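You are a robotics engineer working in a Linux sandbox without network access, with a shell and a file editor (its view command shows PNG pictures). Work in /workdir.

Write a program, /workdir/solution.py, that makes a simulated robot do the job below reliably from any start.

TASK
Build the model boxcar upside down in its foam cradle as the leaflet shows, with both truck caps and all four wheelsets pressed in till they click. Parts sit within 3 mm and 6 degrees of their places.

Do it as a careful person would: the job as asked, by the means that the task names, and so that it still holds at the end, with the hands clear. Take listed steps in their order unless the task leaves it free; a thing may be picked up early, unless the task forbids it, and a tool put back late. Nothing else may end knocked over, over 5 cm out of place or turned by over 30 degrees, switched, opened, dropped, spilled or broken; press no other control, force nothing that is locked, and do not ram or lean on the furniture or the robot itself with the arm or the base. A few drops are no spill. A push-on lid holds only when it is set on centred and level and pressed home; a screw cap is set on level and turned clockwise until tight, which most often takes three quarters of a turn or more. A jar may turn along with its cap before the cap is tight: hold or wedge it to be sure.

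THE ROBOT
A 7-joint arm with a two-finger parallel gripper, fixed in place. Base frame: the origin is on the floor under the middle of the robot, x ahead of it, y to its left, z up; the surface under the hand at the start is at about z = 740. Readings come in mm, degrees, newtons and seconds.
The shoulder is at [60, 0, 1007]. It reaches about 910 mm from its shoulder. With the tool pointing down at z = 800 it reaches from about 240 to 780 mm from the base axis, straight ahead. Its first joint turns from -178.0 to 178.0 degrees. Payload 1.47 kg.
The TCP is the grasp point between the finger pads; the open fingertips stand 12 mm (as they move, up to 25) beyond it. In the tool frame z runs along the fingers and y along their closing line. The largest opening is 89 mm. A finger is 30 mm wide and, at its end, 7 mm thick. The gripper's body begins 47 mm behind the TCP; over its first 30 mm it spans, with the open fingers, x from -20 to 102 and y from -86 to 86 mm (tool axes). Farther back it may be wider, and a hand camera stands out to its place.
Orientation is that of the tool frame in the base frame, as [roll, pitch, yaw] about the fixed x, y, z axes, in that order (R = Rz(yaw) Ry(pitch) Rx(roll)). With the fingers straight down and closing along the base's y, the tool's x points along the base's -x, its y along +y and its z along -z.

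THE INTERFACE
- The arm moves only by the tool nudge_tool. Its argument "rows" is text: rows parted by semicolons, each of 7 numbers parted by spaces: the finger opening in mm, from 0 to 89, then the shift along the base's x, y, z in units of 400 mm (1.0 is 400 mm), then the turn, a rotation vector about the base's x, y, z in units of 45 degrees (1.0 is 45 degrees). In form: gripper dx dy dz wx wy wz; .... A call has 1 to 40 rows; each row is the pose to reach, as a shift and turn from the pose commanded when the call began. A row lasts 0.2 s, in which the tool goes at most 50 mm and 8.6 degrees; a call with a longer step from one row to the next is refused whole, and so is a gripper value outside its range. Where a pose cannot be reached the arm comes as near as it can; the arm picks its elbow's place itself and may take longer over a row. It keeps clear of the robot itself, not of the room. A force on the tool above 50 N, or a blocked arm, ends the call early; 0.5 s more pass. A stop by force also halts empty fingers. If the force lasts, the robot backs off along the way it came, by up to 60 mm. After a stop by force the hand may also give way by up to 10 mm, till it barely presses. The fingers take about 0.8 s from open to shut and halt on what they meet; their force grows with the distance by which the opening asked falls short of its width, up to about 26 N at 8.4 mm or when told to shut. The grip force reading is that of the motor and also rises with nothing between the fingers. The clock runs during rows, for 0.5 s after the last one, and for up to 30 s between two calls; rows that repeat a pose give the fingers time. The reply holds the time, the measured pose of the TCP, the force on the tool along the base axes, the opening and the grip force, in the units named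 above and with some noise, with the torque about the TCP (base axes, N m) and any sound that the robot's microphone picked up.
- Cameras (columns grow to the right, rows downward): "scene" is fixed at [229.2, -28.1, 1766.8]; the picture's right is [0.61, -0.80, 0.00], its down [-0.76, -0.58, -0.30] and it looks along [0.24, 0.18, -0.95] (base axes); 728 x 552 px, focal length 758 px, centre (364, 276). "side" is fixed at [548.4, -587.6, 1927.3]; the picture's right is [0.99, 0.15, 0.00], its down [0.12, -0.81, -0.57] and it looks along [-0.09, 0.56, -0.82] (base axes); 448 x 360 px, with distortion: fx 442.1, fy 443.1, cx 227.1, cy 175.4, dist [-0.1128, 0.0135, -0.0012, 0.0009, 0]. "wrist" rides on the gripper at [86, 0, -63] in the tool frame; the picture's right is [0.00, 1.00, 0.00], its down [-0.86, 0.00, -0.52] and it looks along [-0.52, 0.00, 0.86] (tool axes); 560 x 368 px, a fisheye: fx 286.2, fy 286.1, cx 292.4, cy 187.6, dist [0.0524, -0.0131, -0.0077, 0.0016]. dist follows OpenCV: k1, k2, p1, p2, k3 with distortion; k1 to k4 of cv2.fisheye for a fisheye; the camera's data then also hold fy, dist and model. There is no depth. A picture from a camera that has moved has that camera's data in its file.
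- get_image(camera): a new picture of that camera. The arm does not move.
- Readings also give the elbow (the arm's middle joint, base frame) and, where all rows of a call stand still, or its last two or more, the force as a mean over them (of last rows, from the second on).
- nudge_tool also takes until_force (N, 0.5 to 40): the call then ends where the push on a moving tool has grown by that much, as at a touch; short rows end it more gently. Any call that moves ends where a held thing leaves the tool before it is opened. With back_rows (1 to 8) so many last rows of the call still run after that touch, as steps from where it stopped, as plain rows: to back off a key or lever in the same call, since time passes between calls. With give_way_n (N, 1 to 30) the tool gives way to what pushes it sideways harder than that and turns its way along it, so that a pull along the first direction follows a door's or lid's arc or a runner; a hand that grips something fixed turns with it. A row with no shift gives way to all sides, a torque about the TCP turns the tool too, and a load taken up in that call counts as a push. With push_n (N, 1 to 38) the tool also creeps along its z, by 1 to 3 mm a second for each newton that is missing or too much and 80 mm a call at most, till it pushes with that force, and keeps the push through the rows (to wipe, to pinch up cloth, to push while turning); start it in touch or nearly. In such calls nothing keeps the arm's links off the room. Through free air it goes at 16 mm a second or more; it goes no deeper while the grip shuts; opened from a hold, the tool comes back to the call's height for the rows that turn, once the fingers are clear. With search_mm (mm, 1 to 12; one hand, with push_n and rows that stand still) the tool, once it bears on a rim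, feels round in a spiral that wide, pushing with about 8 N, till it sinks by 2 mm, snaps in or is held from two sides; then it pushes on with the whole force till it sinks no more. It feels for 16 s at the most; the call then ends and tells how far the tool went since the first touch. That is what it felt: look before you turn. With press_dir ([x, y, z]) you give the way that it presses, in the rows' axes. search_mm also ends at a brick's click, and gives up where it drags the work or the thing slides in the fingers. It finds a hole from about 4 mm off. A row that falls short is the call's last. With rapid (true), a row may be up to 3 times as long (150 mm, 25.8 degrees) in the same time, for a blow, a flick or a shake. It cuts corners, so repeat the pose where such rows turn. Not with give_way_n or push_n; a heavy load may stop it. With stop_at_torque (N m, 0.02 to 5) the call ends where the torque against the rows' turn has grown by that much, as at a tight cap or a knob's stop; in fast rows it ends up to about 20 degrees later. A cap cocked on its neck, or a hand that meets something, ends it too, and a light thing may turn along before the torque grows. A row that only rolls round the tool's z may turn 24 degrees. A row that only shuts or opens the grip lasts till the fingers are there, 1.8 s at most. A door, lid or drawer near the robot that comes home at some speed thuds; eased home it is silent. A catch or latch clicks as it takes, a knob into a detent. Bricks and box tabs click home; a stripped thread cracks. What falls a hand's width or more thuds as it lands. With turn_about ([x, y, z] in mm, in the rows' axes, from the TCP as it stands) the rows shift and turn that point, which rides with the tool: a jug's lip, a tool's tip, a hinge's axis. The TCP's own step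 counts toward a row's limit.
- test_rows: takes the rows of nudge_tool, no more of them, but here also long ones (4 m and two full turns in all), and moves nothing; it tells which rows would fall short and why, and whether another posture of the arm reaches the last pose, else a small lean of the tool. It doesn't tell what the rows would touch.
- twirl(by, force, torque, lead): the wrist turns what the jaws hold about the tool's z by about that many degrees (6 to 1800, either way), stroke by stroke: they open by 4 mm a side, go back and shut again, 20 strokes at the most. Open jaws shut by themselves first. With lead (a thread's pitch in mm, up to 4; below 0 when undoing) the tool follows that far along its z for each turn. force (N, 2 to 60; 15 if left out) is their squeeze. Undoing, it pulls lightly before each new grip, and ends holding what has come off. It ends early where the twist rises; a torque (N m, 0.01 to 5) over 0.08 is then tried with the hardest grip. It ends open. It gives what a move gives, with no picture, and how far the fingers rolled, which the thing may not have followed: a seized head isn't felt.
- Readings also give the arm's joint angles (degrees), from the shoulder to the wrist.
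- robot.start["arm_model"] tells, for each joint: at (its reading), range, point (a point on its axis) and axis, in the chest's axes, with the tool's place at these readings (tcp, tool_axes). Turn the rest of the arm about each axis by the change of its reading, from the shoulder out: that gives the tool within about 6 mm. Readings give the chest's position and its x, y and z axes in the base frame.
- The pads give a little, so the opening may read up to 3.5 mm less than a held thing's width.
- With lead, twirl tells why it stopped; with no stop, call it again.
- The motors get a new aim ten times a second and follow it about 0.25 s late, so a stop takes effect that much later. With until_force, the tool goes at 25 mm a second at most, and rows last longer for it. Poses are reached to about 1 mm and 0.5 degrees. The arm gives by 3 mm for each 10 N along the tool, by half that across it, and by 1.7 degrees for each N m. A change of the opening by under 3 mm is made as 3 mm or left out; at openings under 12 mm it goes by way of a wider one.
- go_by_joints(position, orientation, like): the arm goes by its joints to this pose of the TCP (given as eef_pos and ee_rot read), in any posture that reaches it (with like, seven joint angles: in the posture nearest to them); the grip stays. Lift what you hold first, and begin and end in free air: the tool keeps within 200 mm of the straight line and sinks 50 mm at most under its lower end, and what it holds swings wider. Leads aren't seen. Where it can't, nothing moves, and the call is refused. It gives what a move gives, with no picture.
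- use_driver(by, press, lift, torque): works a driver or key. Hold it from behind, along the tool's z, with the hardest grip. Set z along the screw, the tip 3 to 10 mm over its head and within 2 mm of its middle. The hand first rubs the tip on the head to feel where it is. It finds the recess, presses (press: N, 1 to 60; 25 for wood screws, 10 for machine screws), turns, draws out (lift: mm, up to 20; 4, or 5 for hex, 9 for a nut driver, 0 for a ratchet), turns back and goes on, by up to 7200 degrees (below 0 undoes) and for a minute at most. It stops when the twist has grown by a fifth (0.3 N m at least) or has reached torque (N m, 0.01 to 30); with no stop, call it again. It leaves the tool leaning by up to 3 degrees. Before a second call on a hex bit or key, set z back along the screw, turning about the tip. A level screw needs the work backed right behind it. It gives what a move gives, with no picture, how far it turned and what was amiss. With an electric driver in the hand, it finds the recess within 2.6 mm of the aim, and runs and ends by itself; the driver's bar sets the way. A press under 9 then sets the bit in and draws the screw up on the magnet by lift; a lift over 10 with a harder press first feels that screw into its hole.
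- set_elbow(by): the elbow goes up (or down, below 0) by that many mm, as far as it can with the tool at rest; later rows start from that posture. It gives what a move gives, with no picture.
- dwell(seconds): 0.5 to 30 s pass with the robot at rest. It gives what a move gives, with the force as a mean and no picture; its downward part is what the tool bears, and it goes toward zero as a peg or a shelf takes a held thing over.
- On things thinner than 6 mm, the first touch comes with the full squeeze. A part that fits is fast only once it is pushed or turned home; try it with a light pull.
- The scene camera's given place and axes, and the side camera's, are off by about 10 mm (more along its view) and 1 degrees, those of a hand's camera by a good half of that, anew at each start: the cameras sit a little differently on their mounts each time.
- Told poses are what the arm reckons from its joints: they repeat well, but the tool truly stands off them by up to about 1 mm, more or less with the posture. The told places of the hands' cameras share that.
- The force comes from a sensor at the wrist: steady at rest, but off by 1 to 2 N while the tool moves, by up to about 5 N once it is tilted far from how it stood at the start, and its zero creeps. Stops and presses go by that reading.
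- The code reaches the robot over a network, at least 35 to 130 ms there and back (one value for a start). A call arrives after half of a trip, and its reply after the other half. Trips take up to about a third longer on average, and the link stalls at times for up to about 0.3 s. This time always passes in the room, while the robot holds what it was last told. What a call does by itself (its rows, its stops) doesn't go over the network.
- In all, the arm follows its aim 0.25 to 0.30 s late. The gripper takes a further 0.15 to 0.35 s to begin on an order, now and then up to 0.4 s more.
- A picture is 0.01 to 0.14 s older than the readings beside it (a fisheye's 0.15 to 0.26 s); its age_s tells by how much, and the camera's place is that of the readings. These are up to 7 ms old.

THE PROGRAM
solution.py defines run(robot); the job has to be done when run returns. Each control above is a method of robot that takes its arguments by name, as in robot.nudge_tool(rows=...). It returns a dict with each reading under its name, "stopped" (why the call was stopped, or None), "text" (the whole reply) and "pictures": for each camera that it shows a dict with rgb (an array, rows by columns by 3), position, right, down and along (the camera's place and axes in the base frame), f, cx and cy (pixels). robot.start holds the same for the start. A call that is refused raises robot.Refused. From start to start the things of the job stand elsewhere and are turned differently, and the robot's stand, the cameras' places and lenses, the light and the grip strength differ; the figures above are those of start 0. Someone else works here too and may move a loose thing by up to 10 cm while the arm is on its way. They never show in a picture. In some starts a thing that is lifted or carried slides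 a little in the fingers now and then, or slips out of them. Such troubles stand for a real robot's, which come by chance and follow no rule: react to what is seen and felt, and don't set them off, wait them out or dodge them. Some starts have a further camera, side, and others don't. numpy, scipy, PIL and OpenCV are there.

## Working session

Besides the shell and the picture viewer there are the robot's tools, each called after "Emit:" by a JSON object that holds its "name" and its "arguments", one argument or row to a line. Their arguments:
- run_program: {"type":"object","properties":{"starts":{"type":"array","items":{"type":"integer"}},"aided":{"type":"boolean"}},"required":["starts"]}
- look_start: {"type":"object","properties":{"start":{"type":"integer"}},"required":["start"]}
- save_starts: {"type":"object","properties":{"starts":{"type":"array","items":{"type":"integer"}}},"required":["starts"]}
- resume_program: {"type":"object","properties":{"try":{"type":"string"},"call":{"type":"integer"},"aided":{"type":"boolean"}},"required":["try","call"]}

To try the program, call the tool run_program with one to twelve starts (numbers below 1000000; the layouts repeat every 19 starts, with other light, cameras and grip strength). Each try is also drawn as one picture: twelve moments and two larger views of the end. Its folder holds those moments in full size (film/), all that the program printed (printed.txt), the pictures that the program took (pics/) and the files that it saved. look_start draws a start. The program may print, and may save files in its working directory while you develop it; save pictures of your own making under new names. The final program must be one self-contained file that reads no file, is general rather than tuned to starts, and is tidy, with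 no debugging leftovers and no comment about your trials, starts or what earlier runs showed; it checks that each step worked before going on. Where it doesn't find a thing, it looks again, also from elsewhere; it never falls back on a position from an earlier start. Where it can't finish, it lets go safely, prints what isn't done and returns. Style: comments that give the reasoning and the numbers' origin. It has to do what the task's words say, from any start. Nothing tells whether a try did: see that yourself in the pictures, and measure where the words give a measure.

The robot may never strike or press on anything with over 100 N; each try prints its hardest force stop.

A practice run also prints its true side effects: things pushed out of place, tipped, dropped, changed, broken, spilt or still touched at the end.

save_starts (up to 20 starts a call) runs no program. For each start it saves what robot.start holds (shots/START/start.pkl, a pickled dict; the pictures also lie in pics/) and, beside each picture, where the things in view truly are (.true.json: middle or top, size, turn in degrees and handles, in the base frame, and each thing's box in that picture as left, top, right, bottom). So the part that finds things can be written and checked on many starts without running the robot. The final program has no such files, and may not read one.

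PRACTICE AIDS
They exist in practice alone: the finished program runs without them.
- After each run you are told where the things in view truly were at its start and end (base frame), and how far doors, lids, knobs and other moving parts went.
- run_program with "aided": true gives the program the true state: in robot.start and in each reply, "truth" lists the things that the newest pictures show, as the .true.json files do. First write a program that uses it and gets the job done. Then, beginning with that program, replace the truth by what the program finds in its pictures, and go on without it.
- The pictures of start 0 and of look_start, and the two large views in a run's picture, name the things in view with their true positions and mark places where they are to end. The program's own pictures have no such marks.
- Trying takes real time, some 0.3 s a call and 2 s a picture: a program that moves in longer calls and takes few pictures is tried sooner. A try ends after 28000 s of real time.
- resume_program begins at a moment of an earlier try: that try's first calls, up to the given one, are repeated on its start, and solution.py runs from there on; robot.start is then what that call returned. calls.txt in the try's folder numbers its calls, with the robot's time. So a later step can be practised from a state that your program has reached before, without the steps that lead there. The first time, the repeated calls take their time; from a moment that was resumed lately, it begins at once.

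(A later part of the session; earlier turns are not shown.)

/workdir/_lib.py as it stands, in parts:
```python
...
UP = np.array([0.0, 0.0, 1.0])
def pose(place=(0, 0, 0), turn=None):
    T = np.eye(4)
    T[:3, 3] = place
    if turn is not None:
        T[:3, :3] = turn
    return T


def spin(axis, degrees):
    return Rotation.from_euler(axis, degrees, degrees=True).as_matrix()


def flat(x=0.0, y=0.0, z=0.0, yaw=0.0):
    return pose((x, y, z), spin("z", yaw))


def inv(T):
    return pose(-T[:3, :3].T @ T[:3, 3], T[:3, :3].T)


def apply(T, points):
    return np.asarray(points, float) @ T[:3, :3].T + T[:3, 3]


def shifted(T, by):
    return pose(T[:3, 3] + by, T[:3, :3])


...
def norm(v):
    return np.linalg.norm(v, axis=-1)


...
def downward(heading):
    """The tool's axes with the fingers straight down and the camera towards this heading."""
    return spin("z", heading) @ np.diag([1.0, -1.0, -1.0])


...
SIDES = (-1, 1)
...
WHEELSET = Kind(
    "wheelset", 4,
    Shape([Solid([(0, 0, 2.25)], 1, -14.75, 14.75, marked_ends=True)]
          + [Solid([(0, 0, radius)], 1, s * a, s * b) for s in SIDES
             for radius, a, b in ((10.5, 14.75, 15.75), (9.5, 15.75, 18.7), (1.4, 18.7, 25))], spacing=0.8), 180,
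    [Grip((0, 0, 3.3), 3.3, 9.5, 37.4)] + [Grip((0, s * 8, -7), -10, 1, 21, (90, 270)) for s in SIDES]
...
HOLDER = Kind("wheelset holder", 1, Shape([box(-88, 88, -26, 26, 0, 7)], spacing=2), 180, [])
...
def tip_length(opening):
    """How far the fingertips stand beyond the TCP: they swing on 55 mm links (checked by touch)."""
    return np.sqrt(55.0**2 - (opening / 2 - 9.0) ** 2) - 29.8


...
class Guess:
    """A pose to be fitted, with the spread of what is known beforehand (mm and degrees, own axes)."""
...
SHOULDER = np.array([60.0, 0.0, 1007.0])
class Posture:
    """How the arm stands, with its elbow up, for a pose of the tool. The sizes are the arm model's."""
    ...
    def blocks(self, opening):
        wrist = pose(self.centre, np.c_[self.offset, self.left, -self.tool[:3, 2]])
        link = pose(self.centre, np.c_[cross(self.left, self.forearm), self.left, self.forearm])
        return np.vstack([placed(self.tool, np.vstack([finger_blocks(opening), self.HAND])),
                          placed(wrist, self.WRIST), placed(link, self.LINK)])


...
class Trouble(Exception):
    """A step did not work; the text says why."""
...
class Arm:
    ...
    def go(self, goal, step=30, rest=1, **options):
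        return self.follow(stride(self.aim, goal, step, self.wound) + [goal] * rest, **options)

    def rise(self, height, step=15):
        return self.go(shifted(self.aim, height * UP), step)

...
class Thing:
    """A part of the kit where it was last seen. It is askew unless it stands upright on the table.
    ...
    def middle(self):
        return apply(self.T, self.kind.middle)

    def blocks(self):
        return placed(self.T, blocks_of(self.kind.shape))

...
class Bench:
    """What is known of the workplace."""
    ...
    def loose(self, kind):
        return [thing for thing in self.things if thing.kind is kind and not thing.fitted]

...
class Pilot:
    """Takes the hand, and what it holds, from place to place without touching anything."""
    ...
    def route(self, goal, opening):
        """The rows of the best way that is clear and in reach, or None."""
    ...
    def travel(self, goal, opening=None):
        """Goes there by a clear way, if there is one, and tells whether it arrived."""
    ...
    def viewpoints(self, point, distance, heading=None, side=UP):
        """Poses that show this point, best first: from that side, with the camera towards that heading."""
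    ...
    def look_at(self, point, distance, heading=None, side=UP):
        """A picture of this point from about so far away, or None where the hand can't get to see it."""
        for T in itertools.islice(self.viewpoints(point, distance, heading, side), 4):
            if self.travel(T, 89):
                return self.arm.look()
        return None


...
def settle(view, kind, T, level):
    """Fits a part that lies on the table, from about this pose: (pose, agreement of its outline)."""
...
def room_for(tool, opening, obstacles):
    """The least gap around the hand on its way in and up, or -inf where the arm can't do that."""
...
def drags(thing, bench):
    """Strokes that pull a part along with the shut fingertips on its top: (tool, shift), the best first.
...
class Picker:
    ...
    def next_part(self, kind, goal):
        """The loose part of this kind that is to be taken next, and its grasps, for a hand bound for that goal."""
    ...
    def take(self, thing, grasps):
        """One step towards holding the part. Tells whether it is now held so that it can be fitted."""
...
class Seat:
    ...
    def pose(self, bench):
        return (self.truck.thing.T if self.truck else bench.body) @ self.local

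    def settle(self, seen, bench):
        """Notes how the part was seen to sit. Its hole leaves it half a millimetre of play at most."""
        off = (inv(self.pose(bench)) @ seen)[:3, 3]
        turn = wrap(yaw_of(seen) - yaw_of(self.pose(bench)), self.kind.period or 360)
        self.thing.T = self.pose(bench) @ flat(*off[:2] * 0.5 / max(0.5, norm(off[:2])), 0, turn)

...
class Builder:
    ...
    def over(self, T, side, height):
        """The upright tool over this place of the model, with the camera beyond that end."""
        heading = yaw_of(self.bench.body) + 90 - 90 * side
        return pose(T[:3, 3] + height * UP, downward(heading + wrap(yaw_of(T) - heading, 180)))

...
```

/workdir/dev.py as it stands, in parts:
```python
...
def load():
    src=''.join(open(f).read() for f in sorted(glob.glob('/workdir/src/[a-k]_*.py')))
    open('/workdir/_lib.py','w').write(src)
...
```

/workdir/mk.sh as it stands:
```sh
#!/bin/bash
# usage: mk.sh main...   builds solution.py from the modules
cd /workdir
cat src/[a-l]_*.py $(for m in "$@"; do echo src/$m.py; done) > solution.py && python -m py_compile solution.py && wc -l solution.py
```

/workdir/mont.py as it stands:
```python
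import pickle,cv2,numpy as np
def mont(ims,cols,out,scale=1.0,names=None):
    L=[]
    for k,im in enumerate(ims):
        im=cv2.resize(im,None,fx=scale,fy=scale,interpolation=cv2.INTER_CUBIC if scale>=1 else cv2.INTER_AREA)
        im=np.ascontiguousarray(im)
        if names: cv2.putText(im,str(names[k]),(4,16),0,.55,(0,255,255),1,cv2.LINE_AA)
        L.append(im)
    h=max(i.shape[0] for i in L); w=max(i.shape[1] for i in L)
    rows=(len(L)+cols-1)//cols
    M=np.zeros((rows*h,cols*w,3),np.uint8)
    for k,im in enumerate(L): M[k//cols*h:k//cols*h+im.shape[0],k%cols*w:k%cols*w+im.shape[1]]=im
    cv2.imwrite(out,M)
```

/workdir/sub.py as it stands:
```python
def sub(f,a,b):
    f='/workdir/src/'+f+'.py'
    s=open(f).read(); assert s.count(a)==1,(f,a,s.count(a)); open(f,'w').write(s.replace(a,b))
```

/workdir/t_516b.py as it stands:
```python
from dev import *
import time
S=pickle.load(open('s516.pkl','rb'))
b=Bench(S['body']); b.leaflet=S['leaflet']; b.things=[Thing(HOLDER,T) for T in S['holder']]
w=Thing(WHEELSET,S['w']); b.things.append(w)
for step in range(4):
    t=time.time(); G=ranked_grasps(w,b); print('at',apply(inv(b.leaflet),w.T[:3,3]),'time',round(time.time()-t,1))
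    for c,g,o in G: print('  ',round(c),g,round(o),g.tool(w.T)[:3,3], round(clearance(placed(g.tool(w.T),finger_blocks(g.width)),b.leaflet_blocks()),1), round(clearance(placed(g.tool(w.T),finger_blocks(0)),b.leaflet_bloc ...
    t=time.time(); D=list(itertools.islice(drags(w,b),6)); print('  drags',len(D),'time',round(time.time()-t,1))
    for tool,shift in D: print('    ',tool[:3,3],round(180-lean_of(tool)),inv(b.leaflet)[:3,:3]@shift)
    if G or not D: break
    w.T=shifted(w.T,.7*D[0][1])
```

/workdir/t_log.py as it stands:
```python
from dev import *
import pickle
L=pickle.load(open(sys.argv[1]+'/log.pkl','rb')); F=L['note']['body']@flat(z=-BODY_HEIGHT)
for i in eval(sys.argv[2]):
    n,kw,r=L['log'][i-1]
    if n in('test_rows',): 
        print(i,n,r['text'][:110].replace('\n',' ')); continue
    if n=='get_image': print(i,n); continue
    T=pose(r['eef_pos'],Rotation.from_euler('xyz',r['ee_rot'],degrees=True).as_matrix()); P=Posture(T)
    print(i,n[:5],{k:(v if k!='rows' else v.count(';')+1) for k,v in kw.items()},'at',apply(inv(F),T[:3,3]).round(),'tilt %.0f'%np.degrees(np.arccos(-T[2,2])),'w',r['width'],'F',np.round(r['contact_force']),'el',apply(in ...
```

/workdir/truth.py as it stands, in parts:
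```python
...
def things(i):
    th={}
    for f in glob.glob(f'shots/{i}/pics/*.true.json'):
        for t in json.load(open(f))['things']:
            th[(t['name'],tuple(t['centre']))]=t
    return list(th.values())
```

```bash
cd /workdir; python - <<'E'
from sub import sub
sub('i_grasp','''    for stroke, holds, rolls in (
            (24, ((0, 0),), (0,)),
            (15, ((0, 10), (0, -10), (12, 14), (-12, -14), (24, 14), (-24, -14), (34, 14), (48, 14)), (0,)),
            (15, ((0, 0), (12, 14), (-12, -14), (24, 14), (-24, -14), (40, 14)), (12, -12, 24, -24))):
        tools = (pose(apply(thing.T, top), downward(heading) @ spin("xy", (roll, tilt)))
                 @ flat(slide, -6 * np.sign(roll), -tip_length(0))
                 for top, roll, (tilt, slide), heading in itertools.product(tops, rolls, holds, range(0, 360, 20)))
''','''    leaning = ((12, 14), (-12, -14), (24, 14), (-24, -14))
    manners = [(24, tops, ways, ((0, 0),), (0,)),
               (15, tops, ways, ((0, 10), (0, -10), *leaning, (34, 14), (48, 14)), (0,)),
               (15, tops, ways, ((0, 0), *leaning, (40, 14)), (12, -12, 24, -24))]
    if kind is WHEELSET and not thing.askew:
        # Hard up against something, only a wheel's top may be within reach. By that it can be rolled.
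        rolling = [way for way in ways if abs(way @ thing.T[:3, 1]) < 0.3]
        manners.append((15, [(0, s * 17, 9.5) for s in SIDES], rolling, leaning, (24, -24, 36, -36)))
    for stroke, tops, ways, holds, rolls in manners:
        tools = (pose(apply(thing.T, top), downward(heading) @ spin("xy", (roll, tilt)))
                 @ flat(slide, -6 * np.sign(roll), -tip_length(0))
                 for top, roll, (tilt, slide), heading in itertools.product(tops, rolls, holds, range(0, 360, 15)))
''')
E
python t_516b.py
cat > src/y17.py <<'E'


# dev: rolls a wheelset up against the leaflet's corner, then fetches it
def HOOK(b):
    bench, pilot, arm, picker = b.bench, b.pilot, b.arm, b.picker
    corner, right = apply(bench.leaflet, (210, 0, 0)), bench.leaflet[:3, 0]
    w = min(bench.loose(WHEELSET), key=lambda t: norm(t.middle() - corner))
    for t in bench.loose(WHEELSET):
        t.fitted = t is not w
    wheel = min((apply(w.T, (0, s * 17, 0)) for s in SIDES), key=lambda p: norm(p - SHOULDER))
    d = (wheel - corner) @ right - 10.5
    dbg('roll by', d)
    tool = pose(wheel + 17 * right, downward(270) @ spin("xy", (36, 12))) @ flat(14, -6, -tip_length(0))
    dbg('travel', pilot.travel(shifted(tool, 25 * UP), 0))
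    arm.go(tool, 5); arm.go(shifted(tool, -(d + 5.5) * right), 2); arm.go(tool, 8); arm.rise(40)
    w.T = shifted(w.T, -d * right)
    view = pilot.look_at(w.middle(), 200); w.T, a = settle(view, WHEELSET, w.T, bench.level)
    dbg('now at', apply(inv(bench.leaflet), w.T[:3, 3]), a)
    for _ in range(12):
        thing, grasps = picker.next_part(WHEELSET, b.over(bench.body, 1, 25))
        dbg('next', apply(inv(bench.leaflet), thing.T[:3, 3]), len(grasps))
        if picker.take(thing, grasps):
            raise Trouble('got it')
    raise Trouble('not got')
E
./mk.sh y17 z_log
```

```text
at [221.91  16.48  10.5 ] time 1.3
  drags 3 time 1.8
     [741.35 183.07 787.47] 27 [14.49 -3.88  0.  ]
     [741.35 183.07 787.47] 27 [15.    0.01  0.  ]
     [741.35 183.07 787.47] 27 [14.49  3.89  0.  ]
at [232.06  13.77  10.5 ] time 1.0
   205 w21 turn 270 tilt -12 slide 12 skew 30 54 [743.42 171.73 768.45] 1.7 9.5
   211 w21 turn 270 tilt -12 slide 12 skew 30 48 [743.42 171.73 768.45] 1.7 9.5
   254 w4 turn 180 tilt 43 slide 9 skew -45 48 [741.7  174.32 782.45] 0.7 1.0
  drags 6 time 0.4
     [748.88 186.55 779.62] 48 [  0.01 -15.     0.  ]
     [748.88 186.55 779.62] 48 [  3.89 -14.49   0.  ]
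     [748.88 186.55 779.62] 48 [  7.5  -12.99   0.  ]
     [748.88 186.55 779.62] 48 [ 10.61 -10.6    0.  ]
     [748.88 186.55 779.62] 48 [12.99 -7.5   0.  ]
     [748.88 186.55 779.62] 48 [14.49 -3.88  0.  ]
2652 solution.py
```

Emit:
{"name": "run_program", "arguments": {
  "starts": [440,459,478,497]
}}

```text
start 440: the program ran to its end; ended at 192 s after 85 calls; force stops 0; side effects: none; picture: runs/059_start440/film.png
truly, at the start (base frame, mm): steel weight middle [416.0, 544.0, 744.0], turned -109.0 degrees; underframe middle [422.0, 193.0, 746.0], turned 138.0 degrees; knuckle coupler middle [317.0, 438.0, 745.0], turned 170.0 degrees; truck frame middle [557.0, 177.0, 748.0], turned 132.0 degrees; knuckle coupler middle [434.0, 295.0, 745.0], turned 97.0 degrees; truck frame middle [739.0, 75.0, 748.0], turned -105.0 degrees; truck cap middle [194.0, 471.0, 745.0], turned 114.0 degrees; wheelset middle [655.0, -80.0, 750.0], turned 140.0 degrees; wheelset middle [786.0, 197.0, 750.0], turned -39.0 degrees; truck cap middle [392.0, 455.0, 745.0], turned -31.0 degrees; wheelset middle [745.0, -36.0, 750.0], turned 68.0 degrees; wheelset middle [880.0, 111.0, 750.0], turned 32.0 degrees; boxcar body middle [530.0, 304.0, 785.0], turned -45.0 degrees; hinge middle [218.0, 764.0, 1101.0], turned -37.0 degrees; boxcar leaflet middle [627.0, 396.0, 885.0], turned -45.0 degrees
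truly, at the end (base frame, mm): steel weight middle [416.0, 544.0, 744.0], turned -109.0 degrees; underframe middle [422.0, 193.0, 746.0], turned 138.0 degrees; knuckle coupler middle [317.0, 438.0, 745.0], turned 170.0 degrees; truck frame middle [557.0, 177.0, 748.0], turned 132.0 degrees; knuckle coupler middle [434.0, 295.0, 745.0], turned 97.0 degrees; truck frame middle [739.0, 75.0, 748.0], turned -105.0 degrees; truck cap middle [194.0, 471.0, 745.0], turned 114.0 degrees; wheelset middle [655.0, -80.0, 750.0], turned 140.0 degrees; wheelset middle [679.0, 156.0, 750.0], turned -37.0 degrees; truck cap middle [392.0, 455.0, 745.0], turned -31.0 degrees; wheelset middle [745.0, -36.0, 750.0], turned 68.0 degrees; wheelset middle [880.0, 111.0, 750.0], turned 32.0 degrees; boxcar leaflet middle [628.0, 398.0, 885.0], turned -44.0 degrees; boxcar body middle [530.0, 304.0, 785.0], turned -45.0 degrees; wheelset holder middle [629.0, 50.0, 743.0], turned -45.0 degrees
Stopped: got it.
Not done: steel weight, underframe, coupler at the left end, coupler at the right end, truck frame at the left end, truck frame at the right end, truck cap at the left end, truck cap at the right end, wheelset at the left end, wheelset at the left end, wheelset at the right end, wheelset at the right end.
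cpu 61 calls 85 pics 14

start 459: the program ran to its end; ended at 188 s after 85 calls; force stops 0; side effects: none; picture: runs/059_start459/film.png
truly, at the start (base frame, mm): steel weight middle [416.0, 544.0, 744.0], turned -109.0 degrees; underframe middle [422.0, 193.0, 746.0], turned 138.0 degrees; knuckle coupler middle [317.0, 438.0, 745.0], turned 170.0 degrees; truck frame middle [557.0, 177.0, 748.0], turned 132.0 degrees; knuckle coupler middle [434.0, 295.0, 745.0], turned 97.0 degrees; truck frame middle [739.0, 75.0, 748.0], turned -105.0 degrees; truck cap middle [194.0, 471.0, 745.0], turned 114.0 degrees; wheelset middle [655.0, -80.0, 750.0], turned 140.0 degrees; wheelset middle [786.0, 197.0, 750.0], turned -39.0 degrees; truck cap middle [392.0, 455.0, 745.0], turned -31.0 degrees; wheelset middle [745.0, -36.0, 750.0], turned 68.0 degrees; wheelset middle [880.0, 111.0, 750.0], turned 32.0 degrees; boxcar leaflet middle [627.0, 396.0, 885.0], turned -45.0 degrees; boxcar body middle [530.0, 304.0, 785.0], turned -45.0 degrees
truly, at the end (base frame, mm): steel weight middle [416.0, 544.0, 744.0], turned -109.0 degrees; underframe middle [422.0, 193.0, 746.0], turned 138.0 degrees; knuckle coupler middle [317.0, 438.0, 745.0], turned 170.0 degrees; truck frame middle [557.0, 177.0, 748.0], turned 132.0 degrees; knuckle coupler middle [434.0, 295.0, 745.0], turned 97.0 degrees; truck frame middle [739.0, 75.0, 748.0], turned -105.0 degrees; truck cap middle [194.0, 471.0, 745.0], turned 114.0 degrees; wheelset middle [655.0, -80.0, 750.0], turned 140.0 degrees; wheelset middle [680.0, 156.0, 750.0], turned -40.0 degrees; truck cap middle [392.0, 455.0, 745.0], turned -31.0 degrees; wheelset middle [745.0, -36.0, 750.0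], turned 68.0 degrees; wheelset middle [880.0, 111.0, 750.0], turned 32.0 degrees; boxcar leaflet middle [628.0, 398.0, 885.0], turned -44.0 degrees; boxcar body middle [530.0, 304.0, 785.0], turned -45.0 degrees; wheelset holder middle [629.0, 50.0, 743.0], turned -45.0 degrees
Stopped: got it.
Not done: steel weight, underframe, coupler at the left end, coupler at the right end, truck frame at the left end, truck frame at the right end, truck cap at the left end, truck cap at the right end, wheelset at the left end, wheelset at the left end, wheelset at the right end, wheelset at the right end.
cpu 61 calls 85 pics 14

start 478: the program ran to its end; ended at 188 s after 84 calls; force stops 0; side effects: none; picture: runs/059_start478/film.png
truly, at the start (base frame, mm): steel weight middle [416.0, 544.0, 744.0], turned -109.0 degrees; underframe middle [422.0, 193.0, 746.0], turned 138.0 degrees; knuckle coupler middle [317.0, 438.0, 745.0], turned 170.0 degrees; truck frame middle [557.0, 177.0, 748.0], turned 132.0 degrees; knuckle coupler middle [434.0, 295.0, 745.0], turned 97.0 degrees; truck frame middle [739.0, 75.0, 748.0], turned -105.0 degrees; truck cap middle [194.0, 471.0, 745.0], turned 114.0 degrees; wheelset middle [655.0, -80.0, 750.0], turned 140.0 degrees; wheelset middle [786.0, 197.0, 750.0], turned -39.0 degrees; truck cap middle [392.0, 455.0, 745.0], turned -31.0 degrees; wheelset middle [745.0, -36.0, 750.0], turned 68.0 degrees; wheelset middle [880.0, 111.0, 750.0], turned 32.0 degrees; boxcar body middle [530.0, 304.0, 785.0], turned -45.0 degrees; boxcar leaflet middle [627.0, 396.0, 885.0], turned -45.0 degrees; wheelset holder middle [629.0, 50.0, 743.0], turned -45.0 degrees
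truly, at the end (base frame, mm): steel weight middle [416.0, 544.0, 744.0], turned -109.0 degrees; underframe middle [422.0, 193.0, 746.0], turned 138.0 degrees; knuckle coupler middle [317.0, 438.0, 745.0], turned 170.0 degrees; truck frame middle [557.0, 177.0, 748.0], turned 132.0 degrees; knuckle coupler middle [434.0, 295.0, 745.0], turned 97.0 degrees; truck frame middle [739.0, 75.0, 748.0], turned -105.0 degrees; truck cap middle [194.0, 471.0, 745.0], turned 114.0 degrees; wheelset middle [655.0, -80.0, 750.0], turned 140.0 degrees; wheelset middle [680.0, 155.0, 750.0], turned -40.0 degrees; truck cap middle [392.0, 455.0, 745.0], turned -31.0 degrees; wheelset middle [745.0, -36.0, 750.0], turned 68.0 degrees; wheelset middle [880.0, 111.0, 750.0], turned 32.0 degrees; boxcar leaflet middle [628.0, 398.0, 885.0], turned -44.0 degrees; boxcar body middle [530.0, 304.0, 785.0], turned -45.0 degrees; wheelset holder middle [629.0, 50.0, 743.0], turned -45.0 degrees
Stopped: got it.
Not done: steel weight, underframe, coupler at the left end, coupler at the right end, truck frame at the left end, truck frame at the right end, truck cap at the left end, truck cap at the right end, wheelset at the left end, wheelset at the left end, wheelset at the right end, wheelset at the right end.
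cpu 62 calls 84 pics 14

start 497: the program ran to its end; ended at 197 s after 88 calls; force stops 0; side effects: none; picture: runs/059_start497/film.png
truly, at the start (base frame, mm): steel weight middle [416.0, 544.0, 744.0], turned -109.0 degrees; underframe middle [422.0, 193.0, 746.0], turned 138.0 degrees; knuckle coupler middle [317.0, 438.0, 745.0], turned 170.0 degrees; truck frame middle [557.0, 177.0, 748.0], turned 132.0 degrees; knuckle coupler middle [434.0, 295.0, 745.0], turned 97.0 degrees; truck frame middle [739.0, 75.0, 748.0], turned -105.0 degrees; truck cap middle [194.0, 471.0, 745.0], turned 114.0 degrees; wheelset middle [655.0, -80.0, 750.0], turned 140.0 degrees; wheelset middle [786.0, 197.0, 750.0], turned -39.0 degrees; truck cap middle [392.0, 455.0, 745.0], turned -31.0 degrees; wheelset middle [745.0, -36.0, 750.0], turned 68.0 degrees; wheelset middle [880.0, 111.0, 750.0], turned 32.0 degrees; coach bolt middle [29.0, 685.0, 1109.0], turned -18.0 degrees; hinge middle [218.0, 764.0, 1101.0], turned -37.0 degrees
truly, at the end (base frame, mm): steel weight middle [416.0, 544.0, 744.0], turned -109.0 degrees; underframe middle [422.0, 193.0, 746.0], turned 138.0 degrees; knuckle coupler middle [317.0, 438.0, 745.0], turned 170.0 degrees; truck frame middle [557.0, 177.0, 748.0], turned 132.0 degrees; knuckle coupler middle [434.0, 295.0, 745.0], turned 97.0 degrees; truck frame middle [739.0, 75.0, 748.0], turned -105.0 degrees; truck cap middle [194.0, 471.0, 745.0], turned 114.0 degrees; wheelset middle [655.0, -80.0, 750.0], turned 140.0 degrees; wheelset middle [681.0, 156.0, 750.0], turned -38.0 degrees; truck cap middle [392.0, 455.0, 745.0], turned -31.0 degrees; wheelset middle [745.0, -36.0, 750.0], turned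 68.0 degrees; wheelset middle [880.0, 111.0, 750.0], turned 32.0 degrees; boxcar leaflet middle [629.0, 398.0, 885.0], turned -44.0 degrees; boxcar body middle [530.0, 304.0, 785.0], turned -45.0 degrees; wheelset holder middle [629.0, 50.0, 743.0], turned -45.0 degrees
Stopped: got it.
Not done: steel weight, underframe, coupler at the left end, coupler at the right end, truck frame at the left end, truck frame at the right end, truck cap at the left end, truck cap at the right end, wheelset at the left end, wheelset at the left end, wheelset at the right end, wheelset at the right end.
cpu 53 calls 88 pics 14
```

```bash
cd /workdir; for d in runs/059_*; do echo == $d; cut -c1-200 $d/dev.txt | grep -v "^ *File\|^    " | tail -32; done
```

```text
== runs/059_start440
35 things [('wheelse', 0.7), ('underfr', 0.67), ('truck f', 0.79), ('steel w', 0.8), ('truck f', 0.77), ('coupler', 0.82), ('coupler', 0.8), ('wheelse', 0.74), ('wheelse', 0.72), ('wheelse', 0.68), ('
35 roll by 34.25968645103819
35 travel False
44 now at [213.06  32.59  10.99] 0.15909655771037423
44 next [213.06  32.59  10.99] 0
49 approach wheelset None moved [-7.25  6.28 -0.13  3.03  0.   -2.01] agree 0.22 True
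49 next [253.14  39.36  10.5 ] 4
53 approach wheelset w21 turn 90 tilt 43 slide 5 skew 0 moved [-0.35  0.04  0.    0.39 -0.01 -0.3 ] agree 0.73 True
56 down True -0.45
58 shut 20.8 21
63 set down [212.21 -19.05  29.15] lean 43 -> 0 True 0.0 20.8
65 next [206.  -65.   10.5] 4
70 approach wheelset w37.4 turn 0 tilt 0 slide 0 skew 0 moved [-6.87  0.51  0.   -1.01  0.04  1.79] agree 0.64 True
73 down False -0.58
74 shut 36.8 37.4
75 Traceback (most recent call last):
<run_path>.Trouble: got it

79 set down [210.     1.    38.14] lean 0 -> 0 True 0.0 36.8
== runs/059_start459
36 things [('wheelse', 0.75), ('underfr', 0.73), ('truck f', 0.8), ('steel w', 0.8), ('wheelse', 0.78), ('truck f', 0.68), ('wheelse', 0.76), ('wheelse', 0.74), ('coupler', 0.75), ('wheelse', 0.72), (
36 roll by 35.087310021154764
36 travel False
45 now at [210.45  45.32  10.5 ] 0.18584849554334876
45 next [210.45  45.32  10.5 ] 0
50 approach wheelset None moved [-5.28 -1.12  0.18  0.18 -0.01 -5.64] agree 0.26 True
50 next [253.86  39.75  10.5 ] 4
54 approach wheelset w21 turn 90 tilt 43 slide 5 skew 0 moved [-0.42 -0.15 -0.   -1.08 -0.01  0.87] agree 0.78 True
57 down False 0.02
58 shut 20.8 21
63 set down [212.34 -19.04  29.15] lean 43 -> 0 True 0.2 20.8
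65 next [207.  -65.   10.5] 4
70 approach wheelset w37.4 turn 0 tilt 0 slide 0 skew 0 moved [ 5.95  0.2   0.    0.18 -0.01 -1.93] agree 0.77 True
73 down False 0.12
74 shut 36.7 37.4
75 Traceback (most recent call last):
<run_path>.Trouble: got it

79 set down [210.     1.    38.14] lean 0 -> 0 True -0.1 36.7
== runs/059_start478
38 things [('underfr', 0.72), ('wheelse', 0.7), ('truck f', 0.79), ('steel w', 0.78), ('truck f', 0.69), ('wheelse', 0.75), ('coupler', 0.75), ('wheelse', 0.72), ('wheelse', 0.72), ('coupler', 0.72), 
38 roll by 34.495103568829244
38 travel False
47 now at [213.38  43.25  10.59] 0.16086466765399804
47 next [213.38  43.25  10.59] 0
47 no way wheelset
50 search wheelset [187.46  51.83] [0.69, 0.65]
50 next [252.64  40.01  10.5 ] 4
53 approach wheelset w21 turn 90 tilt 43 slide 5 skew 0 moved [-0.68  0.13  0.   -0.47  0.02  0.49] agree 0.8 True
56 down False 0.52
57 shut 20.8 21
62 set down [212.19 -19.05  29.15] lean 43 -> 0 True 0.2 20.8
64 next [206.  -65.   10.5] 4
69 approach wheelset w37.4 turn 0 tilt 0 slide 0 skew 0 moved [-6.48  0.14  0.    1.03  0.   -1.42] agree 0.72 True
72 down False 0.32
73 shut 36.8 37.4
74 Traceback (most recent call last):
<run_path>.Trouble: got it

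78 set down [210.     1.    38.14] lean 0 -> 0 True 0.4 36.8
== runs/059_start497
39 things [('underfr', 0.67), ('truck f', 0.79), ('truck f', 0.78), ('wheelse', 0.59), ('coupler', 0.83), ('coupler', 0.83), ('steel w', 0.72), ('wheelse', 0.71), ('wheelse', 0.71), ('wheelse', 0.68),
39 roll by 34.42669464477724
39 travel False
48 now at [213.54  32.48  10.72] 0.19570060066585135
48 next [213.54  32.48  10.72] 0
53 approach wheelset None moved [ 1.27  1.32  0.24  2.83 -0.18 -8.62] agree 0.23 True
53 next [252.91  39.45  10.5 ] 4
58 approach wheelset w21 turn 90 tilt 34 slide 5 skew 0 moved [-0.48 -0.23 -0.    0.67  0.   -0.6 ] agree 0.72 True
61 down False -0.68
62 shut 20.8 21
66 set down [211.82 -15.98  29.76] lean 34 -> 0 True -0.1 20.8
68 next [206.  -65.   10.5] 4
73 approach wheelset w37.4 turn 0 tilt 0 slide 0 skew 0 moved [-6.71  0.34  0.   -0.48 -0.02  1.17] agree 0.77 True
76 down False -0.28
77 shut 37.2 37.4
78 Traceback (most recent call last):
<run_path>.Trouble: got it

82 set down [210.     1.    38.14] lean 0 -> 0 True 0.0 37.2
```

```bash
cd /workdir; cat > t_516e.py <<'E'
from dev import *
S=pickle.load(open('s516.pkl','rb'))
b=Bench(S['body']); b.leaflet=S['leaflet']; b.things=[Thing(HOLDER,T) for T in S['holder']]
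w=Thing(WHEELSET,S['w']); b.things.append(w)
class A: pass
a=A(); a.mount=Guess(S['mount'],[1]*6); a.can_follow=lambda r:True; a.aim=pose((640,100,950),downward(-90)); a.wound=Posture(a.aim).wind
p=Pilot(a,b)
V=list(itertools.islice(p.viewpoints(w.middle(),170),4)); print(len(V))
for T in V: print(T[:3,3], p.route(T,89) is not None)
a.aim=V[0]; a.wound=Posture(a.aim).wind
for tool,shift in itertools.islice(drags(w,b),6):
    r=p.route(shifted(tool,12*UP),0); print(tool[:3,3],Posture(tool).wind,r and len(r))
right=b.leaflet[:3,0]
w.T=flat(786.5,197,750.6,-39)
wheel = min((apply(w.T, (0, s * 17, 0)) for s in SIDES), key=lambda p: norm(p - SHOULDER))
out=[]
for roll,(tilt,slide),h in itertools.product((24,-24,36,-36),((12,14),(-12,-14),(24,14),(-24,-14)),range(0,360,15)):
    tool = pose(wheel + 17 * right, downward(h) @ spin("xy", (roll, tilt))) @ flat(slide, -6*np.sign(roll), -tip_length(0))
    r0=room_for(tool,0,b.blocks()); r1=room_for(shifted(tool,-40*right),0,b.blocks(without=[w]))
    if r0>0 and r1>0: out.append((round(float(min(r0,r1)),1),roll,tilt,h,round(Posture(tool).wind),p.route(shifted(tool,25*UP),0) is not None))
print(sorted(out,reverse=True))
E
time python t_516e.py; python t_log.py runs/059_start440 2>/dev/null | sed -n 30,44p | cut -c1-250
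```

```text
3
[700.29 142.13 815.67] True
[761.32 143.85 831.48] True
[731.19 134.56 823.03] True
[741.35 183.07 787.47] 18.57263873693341 23
[741.35 183.07 787.47] 18.57263873693341 23
[741.35 183.07 787.47] 18.57263873693341 23
[(1.1, 36, 12, 330, -11, True), (0.9, 36, 12, 345, -19, True), (0.9, -36, -12, 165, 161, True)]
real	0m3.091s
user	0m3.253s
sys	0m0.028s
```

```bash
cd /workdir; sed -i 's/downward(270)/downward(330)/; s/    dbg(.travel., pilot.travel(shifted(tool, 25 \* UP), 0))/    assert pilot.travel(shifted(tool, 25 * UP), 0)/' src/y17.py; grep -n "assert\|330" src/y17.py; ./mk.sh y17 z_log
```

```text
13:    tool = pose(wheel + 17 * right, downward(330) @ spin("xy", (36, 12))) @ flat(14, -6, -tip_length(0))
14:    assert pilot.travel(shifted(tool, 25 * UP), 0)
2652 solution.py
```

Emit:
{"name": "run_program", "arguments": {
  "starts": [440,459,478,497]
}}

```text
start 440: the program ran to its end; ended at 147 s after 67 calls; force stops 0; side effects: none; picture: runs/060_start440/film.png
truly, at the start (base frame, mm): steel weight middle [416.0, 544.0, 744.0], turned -109.0 degrees; underframe middle [422.0, 193.0, 746.0], turned 138.0 degrees; knuckle coupler middle [317.0, 438.0, 745.0], turned 170.0 degrees; truck frame middle [557.0, 177.0, 748.0], turned 132.0 degrees; knuckle coupler middle [434.0, 295.0, 745.0], turned 97.0 degrees; truck frame middle [739.0, 75.0, 748.0], turned -105.0 degrees; truck cap middle [194.0, 471.0, 745.0], turned 114.0 degrees; wheelset middle [655.0, -80.0, 750.0], turned 140.0 degrees; wheelset middle [786.0, 197.0, 750.0], turned -39.0 degrees; truck cap middle [392.0, 455.0, 745.0], turned -31.0 degrees; wheelset middle [745.0, -36.0, 750.0], turned 68.0 degrees; wheelset middle [880.0, 111.0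, 750.0], turned 32.0 degrees; boxcar body middle [530.0, 304.0, 785.0], turned -45.0 degrees; hinge middle [218.0, 764.0, 1101.0], turned -37.0 degrees; boxcar leaflet middle [627.0, 396.0, 885.0], turned -45.0 degrees
truly, at the end (base frame, mm): steel weight middle [416.0, 544.0, 744.0], turned -109.0 degrees; underframe middle [422.0, 193.0, 746.0], turned 138.0 degrees; knuckle coupler middle [317.0, 438.0, 745.0], turned 170.0 degrees; truck frame middle [557.0, 177.0, 748.0], turned 132.0 degrees; knuckle coupler middle [434.0, 295.0, 745.0], turned 97.0 degrees; truck frame middle [739.0, 75.0, 748.0], turned -105.0 degrees; truck cap middle [194.0, 471.0, 745.0], turned 114.0 degrees; wheelset middle [655.0, -80.0, 750.0], turned 140.0 degrees; wheelset middle [679.0, 157.0, 750.0], turned -100.0 degrees; truck cap middle [392.0, 455.0, 745.0], turned -31.0 degrees; wheelset middle [745.0, -36.0, 750.0], turned 68.0 degrees; wheelset middle [880.0, 111.0, 750.0], turned 32.0 degrees; boxcar body middle [530.0, 304.0, 785.0], turned -45.0 degrees; boxcar leaflet middle [627.0, 396.0, 885.0], turned -45.0 degrees; wheelset holder middle [629.0, 50.0, 743.0], turned -45.0 degrees
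Stopped: got it.
Not done: steel weight, underframe, coupler at the left end, coupler at the right end, truck frame at the left end, truck frame at the right end, truck cap at the left end, truck cap at the right end, wheelset at the left end, wheelset at the left end, wheelset at the right end, wheelset at the right end.
cpu 57 calls 67 pics 13

start 459: the program ran to its end; ended at 284 s after 123 calls; force stops 0; side effects: none; picture: runs/060_start459/film.png
truly, at the start (base frame, mm): steel weight middle [416.0, 544.0, 744.0], turned -109.0 degrees; underframe middle [422.0, 193.0, 746.0], turned 138.0 degrees; knuckle coupler middle [317.0, 438.0, 745.0], turned 170.0 degrees; truck frame middle [557.0, 177.0, 748.0], turned 132.0 degrees; knuckle coupler middle [434.0, 295.0, 745.0], turned 97.0 degrees; truck frame middle [739.0, 75.0, 748.0], turned -105.0 degrees; truck cap middle [194.0, 471.0, 745.0], turned 114.0 degrees; wheelset middle [655.0, -80.0, 750.0], turned 140.0 degrees; wheelset middle [786.0, 197.0, 750.0], turned -39.0 degrees; truck cap middle [392.0, 455.0, 745.0], turned -31.0 degrees; wheelset middle [745.0, -36.0, 750.0], turned 68.0 degrees; wheelset middle [880.0, 111.0, 750.0], turned 32.0 degrees; boxcar leaflet middle [627.0, 396.0, 885.0], turned -45.0 degrees; boxcar body middle [530.0, 304.0, 785.0], turned -45.0 degrees
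truly, at the end (base frame, mm): steel weight middle [416.0, 544.0, 744.0], turned -109.0 degrees; underframe middle [422.0, 193.0, 746.0], turned 138.0 degrees; knuckle coupler middle [317.0, 438.0, 745.0], turned 170.0 degrees; truck frame middle [557.0, 177.0, 748.0], turned 132.0 degrees; knuckle coupler middle [434.0, 295.0, 745.0], turned 97.0 degrees; truck frame middle [739.0, 75.0, 748.0], turned -105.0 degrees; truck cap middle [194.0, 471.0, 745.0], turned 114.0 degrees; wheelset middle [655.0, -80.0, 750.0], turned 140.0 degrees; wheelset middle [759.0, 220.0, 750.0], turned 138.0 degrees; truck cap middle [392.0, 455.0, 745.0], turned -31.0 degrees; wheelset middle [745.0, -36.0, 750.0], turned 68.0 degrees; wheelset middle [681.0, 114.0, 750.0], turned -28.0 degrees; boxcar leaflet middle [627.0, 396.0, 885.0], turned -45.0 degrees; boxcar body middle [530.0, 304.0, 785.0], turned -45.0 degrees; wheelset holder middle [629.0, 50.0, 743.0], turned -45.0 degrees
Stopped: got it.
Not done: steel weight, underframe, coupler at the left end, coupler at the right end, truck frame at the left end, truck frame at the right end, truck cap at the left end, truck cap at the right end, wheelset at the left end, wheelset at the left end, wheelset at the right end, wheelset at the right end.
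cpu 121 calls 123 pics 25

start 478: the program ran to its end; ended at 292 s after 133 calls; force stops 0; side effects: none; picture: runs/060_start478/film.png
truly, at the start (base frame, mm): steel weight middle [416.0, 544.0, 744.0], turned -109.0 degrees; underframe middle [422.0, 193.0, 746.0], turned 138.0 degrees; knuckle coupler middle [317.0, 438.0, 745.0], turned 170.0 degrees; truck frame middle [557.0, 177.0, 748.0], turned 132.0 degrees; knuckle coupler middle [434.0, 295.0, 745.0], turned 97.0 degrees; truck frame middle [739.0, 75.0, 748.0], turned -105.0 degrees; truck cap middle [194.0, 471.0, 745.0], turned 114.0 degrees; wheelset middle [655.0, -80.0, 750.0], turned 140.0 degrees; wheelset middle [786.0, 197.0, 750.0], turned -39.0 degrees; truck cap middle [392.0, 455.0, 745.0], turned -31.0 degrees; wheelset middle [745.0, -36.0, 750.0], turned 68.0 degrees; wheelset middle [880.0, 111.0, 750.0], turned 32.0 degrees; boxcar body middle [530.0, 304.0, 785.0], turned -45.0 degrees; boxcar leaflet middle [627.0, 396.0, 885.0], turned -45.0 degrees; wheelset holder middle [629.0, 50.0, 743.0], turned -45.0 degrees
truly, at the end (base frame, mm): steel weight middle [416.0, 544.0, 744.0], turned -109.0 degrees; underframe middle [422.0, 193.0, 746.0], turned 138.0 degrees; knuckle coupler middle [317.0, 438.0, 745.0], turned 170.0 degrees; truck frame middle [557.0, 177.0, 748.0], turned 132.0 degrees; knuckle coupler middle [434.0, 295.0, 745.0], turned 97.0 degrees; truck frame middle [739.0, 75.0, 748.0], turned -105.0 degrees; truck cap middle [194.0, 471.0, 745.0], turned 114.0 degrees; wheelset middle [655.0, -80.0, 750.0], turned 140.0 degrees; wheelset middle [761.0, 218.0, 750.0], turned 135.0 degrees; truck cap middle [392.0, 455.0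, 745.0], turned -31.0 degrees; wheelset middle [745.0, -36.0, 750.0], turned 68.0 degrees; wheelset middle [880.0, 111.0, 750.0], turned 32.0 degrees; boxcar body middle [530.0, 304.0, 785.0], turned -45.0 degrees; boxcar leaflet middle [627.0, 396.0, 885.0], turned -45.0 degrees; wheelset holder middle [629.0, 50.0, 743.0], turned -45.0 degrees
Stopped: not got.
Not done: steel weight, underframe, coupler at the left end, coupler at the right end, truck frame at the left end, truck frame at the right end, truck cap at the left end, truck cap at the right end, wheelset at the left end, wheelset at the left end, wheelset at the right end, wheelset at the right end.
cpu 150 calls 133 pics 31

start 497: the program ran to its end; ended at 213 s after 93 calls; force stops 0; side effects: none; picture: runs/060_start497/film.png
truly, at the start (base frame, mm): steel weight middle [416.0, 544.0, 744.0], turned -109.0 degrees; underframe middle [422.0, 193.0, 746.0], turned 138.0 degrees; knuckle coupler middle [317.0, 438.0, 745.0], turned 170.0 degrees; truck frame middle [557.0, 177.0, 748.0], turned 132.0 degrees; knuckle coupler middle [434.0, 295.0, 745.0], turned 97.0 degrees; truck frame middle [739.0, 75.0, 748.0], turned -105.0 degrees; truck cap middle [194.0, 471.0, 745.0], turned 114.0 degrees; wheelset middle [655.0, -80.0, 750.0], turned 140.0 degrees; wheelset middle [786.0, 197.0, 750.0], turned -39.0 degrees; truck cap middle [392.0, 455.0, 745.0], turned -31.0 degrees; wheelset middle [745.0, -36.0, 750.0], turned 68.0 degrees; wheelset middle [880.0, 111.0, 750.0], turned 32.0 degrees; coach bolt middle [29.0, 685.0, 1109.0], turned -18.0 degrees; hinge middle [218.0, 764.0, 1101.0], turned -37.0 degrees
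truly, at the end (base frame, mm): steel weight middle [416.0, 544.0, 744.0], turned -109.0 degrees; underframe middle [422.0, 193.0, 746.0], turned 138.0 degrees; knuckle coupler middle [317.0, 438.0, 745.0], turned 170.0 degrees; truck frame middle [557.0, 177.0, 748.0], turned 132.0 degrees; knuckle coupler middle [434.0, 295.0, 745.0], turned 97.0 degrees; truck frame middle [739.0, 75.0, 748.0], turned -105.0 degrees; truck cap middle [194.0, 471.0, 745.0], turned 114.0 degrees; wheelset middle [655.0, -80.0, 750.0], turned 140.0 degrees; wheelset middle [760.0, 221.0, 751.0], turned 139.0 degrees; truck cap middle [392.0, 455.0, 745.0], turned -31.0 degrees; wheelset middle [694.0, 109.0, 751.0], turned 158.0 degrees; wheelset middle [880.0, 111.0, 750.0], turned 32.0 degrees; boxcar leaflet middle [627.0, 396.0, 885.0], turned -45.0 degrees; boxcar body middle [530.0, 304.0, 785.0], turned -45.0 degrees; wheelset holder middle [629.0, 50.0, 743.0], turned -45.0 degrees
Stopped: got it.
Not done: steel weight, underframe, coupler at the left end, coupler at the right end, truck frame at the left end, truck frame at the right end, truck cap at the left end, truck cap at the right end, wheelset at the left end, wheelset at the left end, wheelset at the right end, wheelset at the right end.
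cpu 79 calls 93 pics 19
```

```bash
cd /workdir; for d in runs/060_*; do echo == $d; cut -c1-200 $d/dev.txt | grep -v "^ *File\|^    \|things" | tail -40; done
```

```text
== runs/060_start440
35 roll by 34.10056322245252
46 now at [219.71  43.88  10.74] 0.19003791618994106
46 next [219.71  43.88  10.74] 0
50 approach wheelset None moved [ 6.12 -5.04  0.36 -1.98 -0.13  8.55] agree 0.22 False
50 next [242.96  30.17  10.5 ] 4
53 approach wheelset w37.4 turn 0 tilt 50 slide 0 skew 0 moved [ 0.02  0.27 -0.   -1.61 -0.    0.91] agree 0.68 True
56 down False -0.47
57 shut 37.2 37.4
58 Traceback (most recent call last):
<run_path>.Trouble: got it

61 set down [222.32 -16.22  28.27] lean 50 -> 0 True -0.0 37.2
== runs/060_start459
36 roll by 34.4709863110688
47 now at [217.88  36.59  10.5 ] 0.43155186846382204
47 next [217.88  36.59  10.5 ] 0
51 approach wheelset None moved [-0.29  0.18  0.    0.66 -0.05 -2.09] agree 0.41 True
51 next [380.96  44.2   10.5 ] 0
55 approach wheelset None moved [-0.51  0.77 -0.01  0.23 -0.05 -0.56] agree 0.79 True
55 no way wheelset
55 next [216.99  36.34  10.74] 0
60 approach wheelset None moved [ 0.5   0.13 -0.24 -1.2  -0.    0.91] agree 0.37 True
60 next [381.64  43.9   10.5 ] 0
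65 approach wheelset None moved [-0.32  1.51 -0.07 -2.23 -0.12 -1.74] agree 0.76 True
65 no way wheelset
74 examine wheelset [221. 102.  11.] -> [138.  34.  68.] askew 57 [-0.07, -0.29] 0.22
77 search wheelset [219.82 102.57] [0.7, 0.48]
77 next [380.28  43.89  10.5 ] 4
81 approach wheelset w4 turn 0 tilt 34 slide 9 skew 0 moved [-0.12  0.31 -0.    1.31  0.02 -0.18] agree 0.72 True
84 down False 0.26
85 shut 4.1 4
89 set down [230.39 -14.51  42.71] lean 34 -> 0 True 0.4 4.1
91 next [235.55 -95.12  10.5 ] 4
96 approach wheelset w37.4 turn 0 tilt 0 slide 0 skew 0 moved [ 9.06  0.95  0.    2.08 -0.07 -2.61] agree 0.38 False
105 examine wheelset [240. -29.  10.] -> [307. -15.  15.] askew 25 [0.03, -0.05] 0.36
105 next [249.09 -90.75  10.5 ] 4
109 approach wheelset w37.4 turn 0 tilt 0 slide 0 skew 0 moved [-0.13 -0.02  0.   -0.3   0.    0.13] agree 0.74 True
112 down False -0.88
113 shut 37.3 37.4
114 Traceback (most recent call last):
<run_path>.Trouble: got it

117 set down [240.   -29.    38.14] lean 0 -> 0 True -0.6 36.7
== runs/060_start478
38 roll by 34.48839050485738
49 now at [220.09  35.5   10.5 ] 0.4655290338499061
49 next [220.09  35.5   10.5 ] 0
53 approach wheelset None moved [ 0.08  0.13  0.    0.39  0.   -0.13] agree 0.52 True
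53 next [380.87  43.72  10.5 ] 2
57 approach wheelset w4 turn 0 tilt 43 slide 9 skew 0 moved [-0.12  1.21 -0.02 -0.32  0.   -0.28] agree 0.73 True
57 next [379.66  43.86  10.5 ] 0
61 approach wheelset w4 turn 0 tilt 43 slide 9 skew 0 moved [ 0.08 -0.01  0.    2.16  0.06 -0.31] agree 0.73 True
61 no way wheelset
61 next [217.56  35.94  10.5 ] 0
66 approach wheelset w4 turn 0 tilt 43 slide 9 skew 0 moved [ 2.71 -0.33  0.01 -1.19  0.04 -2.  ] agree 0.47 True
66 next [380.76  43.71  10.5 ] 4
70 approach wheelset w4 turn 0 tilt 34 slide 9 skew 0 moved [ 0.15  0.91 -0.01  0.3  -0.   -0.01] agree 0.71 True
70 next [379.91  44.06  10.5 ] 0
74 approach wheelset w4 turn 0 tilt 34 slide 9 skew 0 moved [-0.17  0.43 -0.    2.4  -0.01 -0.84] agree 0.71 True
74 no way wheelset
85 examine wheelset [223. 102.  11.] -> [224. 102.  10.] flat 0 [0.05, 0.04] 0.52
89 search wheelset [191.95  44.74] [0.68]
89 next [380.09  43.92  10.5 ] 4
93 approach wheelset w4 turn 0 tilt 34 slide 9 skew 0 moved [-0.06  0.33 -0.    0.39 -0.02 -0.13] agree 0.68 True
93 next [379.75  43.94  10.5 ] 0
97 approach wheelset w4 turn 0 tilt 34 slide 9 skew 0 moved [-0.03  0.22 -0.    2.09 -0.02 -0.5 ] agree 0.73 True
97 no way wheelset
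97 next [219.1   35.81  10.5 ] 0
101 approach wheelset w4 turn 0 tilt 34 slide 9 skew 0 moved [ 1.01  0.04 -0.   -1.14  0.    0.18] agree 0.51 True
101 next [380.83  43.98  10.5 ] 4
106 approach wheelset w4 turn 0 tilt 34 slide 9 skew 0 moved [-0.26  1.18 -0.    0.45  0.02  0.05] agree 0.69 True
106 next [379.62  43.98  10.5 ] 0
110 approach wheelset w4 turn 0 tilt 34 slide 9 skew 0 moved [ 0.1  -0.74  0.01 -4.6  -0.1  -0.38] agree 0.72 True
110 no way wheelset
120 examine wheelset [222. 102.  11.] -> [224. 102.  10.] flat 0 [0.07, 0.07] 0.54
124 search wheelset [192.01  44.53] [0.61]
124 next [380.23  44.14  10.5 ] 4
129 approach wheelset w4 turn 0 tilt 34 slide 9 skew 0 moved [-0.43  0.34  0.    0.31  0.   -0.15] agree 0.7 True
129 Traceback (most recent call last):
<run_path>.Trouble: not got

== runs/060_start497
39 roll by 34.72026332477213
50 now at [217.89  37.98  10.5 ] 0.3944155311497334
50 next [217.89  37.98  10.5 ] 0
54 approach wheelset None moved [-0.2  -0.48 -0.01 -0.1   0.    0.08] agree 0.36 True
54 next [ 213.34 -141.14   10.68] 4
57 approach wheelset w4 turn 0 tilt 0 slide 0 skew 0 moved [-0.11 -0.13  0.13  4.22  0.    0.41] agree 0.35 False
69 examine wheelset [216. -75.  11.] -> [120. -72.  11.] flat 0 [0.04, 0.02] 0.51
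72 search wheelset [215.82 -73.79] [0.67, 0.65]
72 next [ 356.15 -249.15   10.5 ] 4
75 approach wheelset w37.4 turn 0 tilt 0 slide 0 skew 0 moved [-0.19 -0.27  0.   -0.77 -0.04 -0.48] agree 0.73 True
75 next [ 388.52 -154.54   10.5 ] 4
79 approach wheelset w37.4 turn 180 tilt 0 slide 0 skew 0 moved [ 0.27 -0.34  0.    0.5   0.    0.03] agree 0.73 True
82 down False -0.18
83 shut 37.2 37.4
84 Traceback (most recent call last):
<run_path>.Trouble: got it

87 set down [240.   -29.    38.14] lean 0 -> 0 True 0.0 37.2
```

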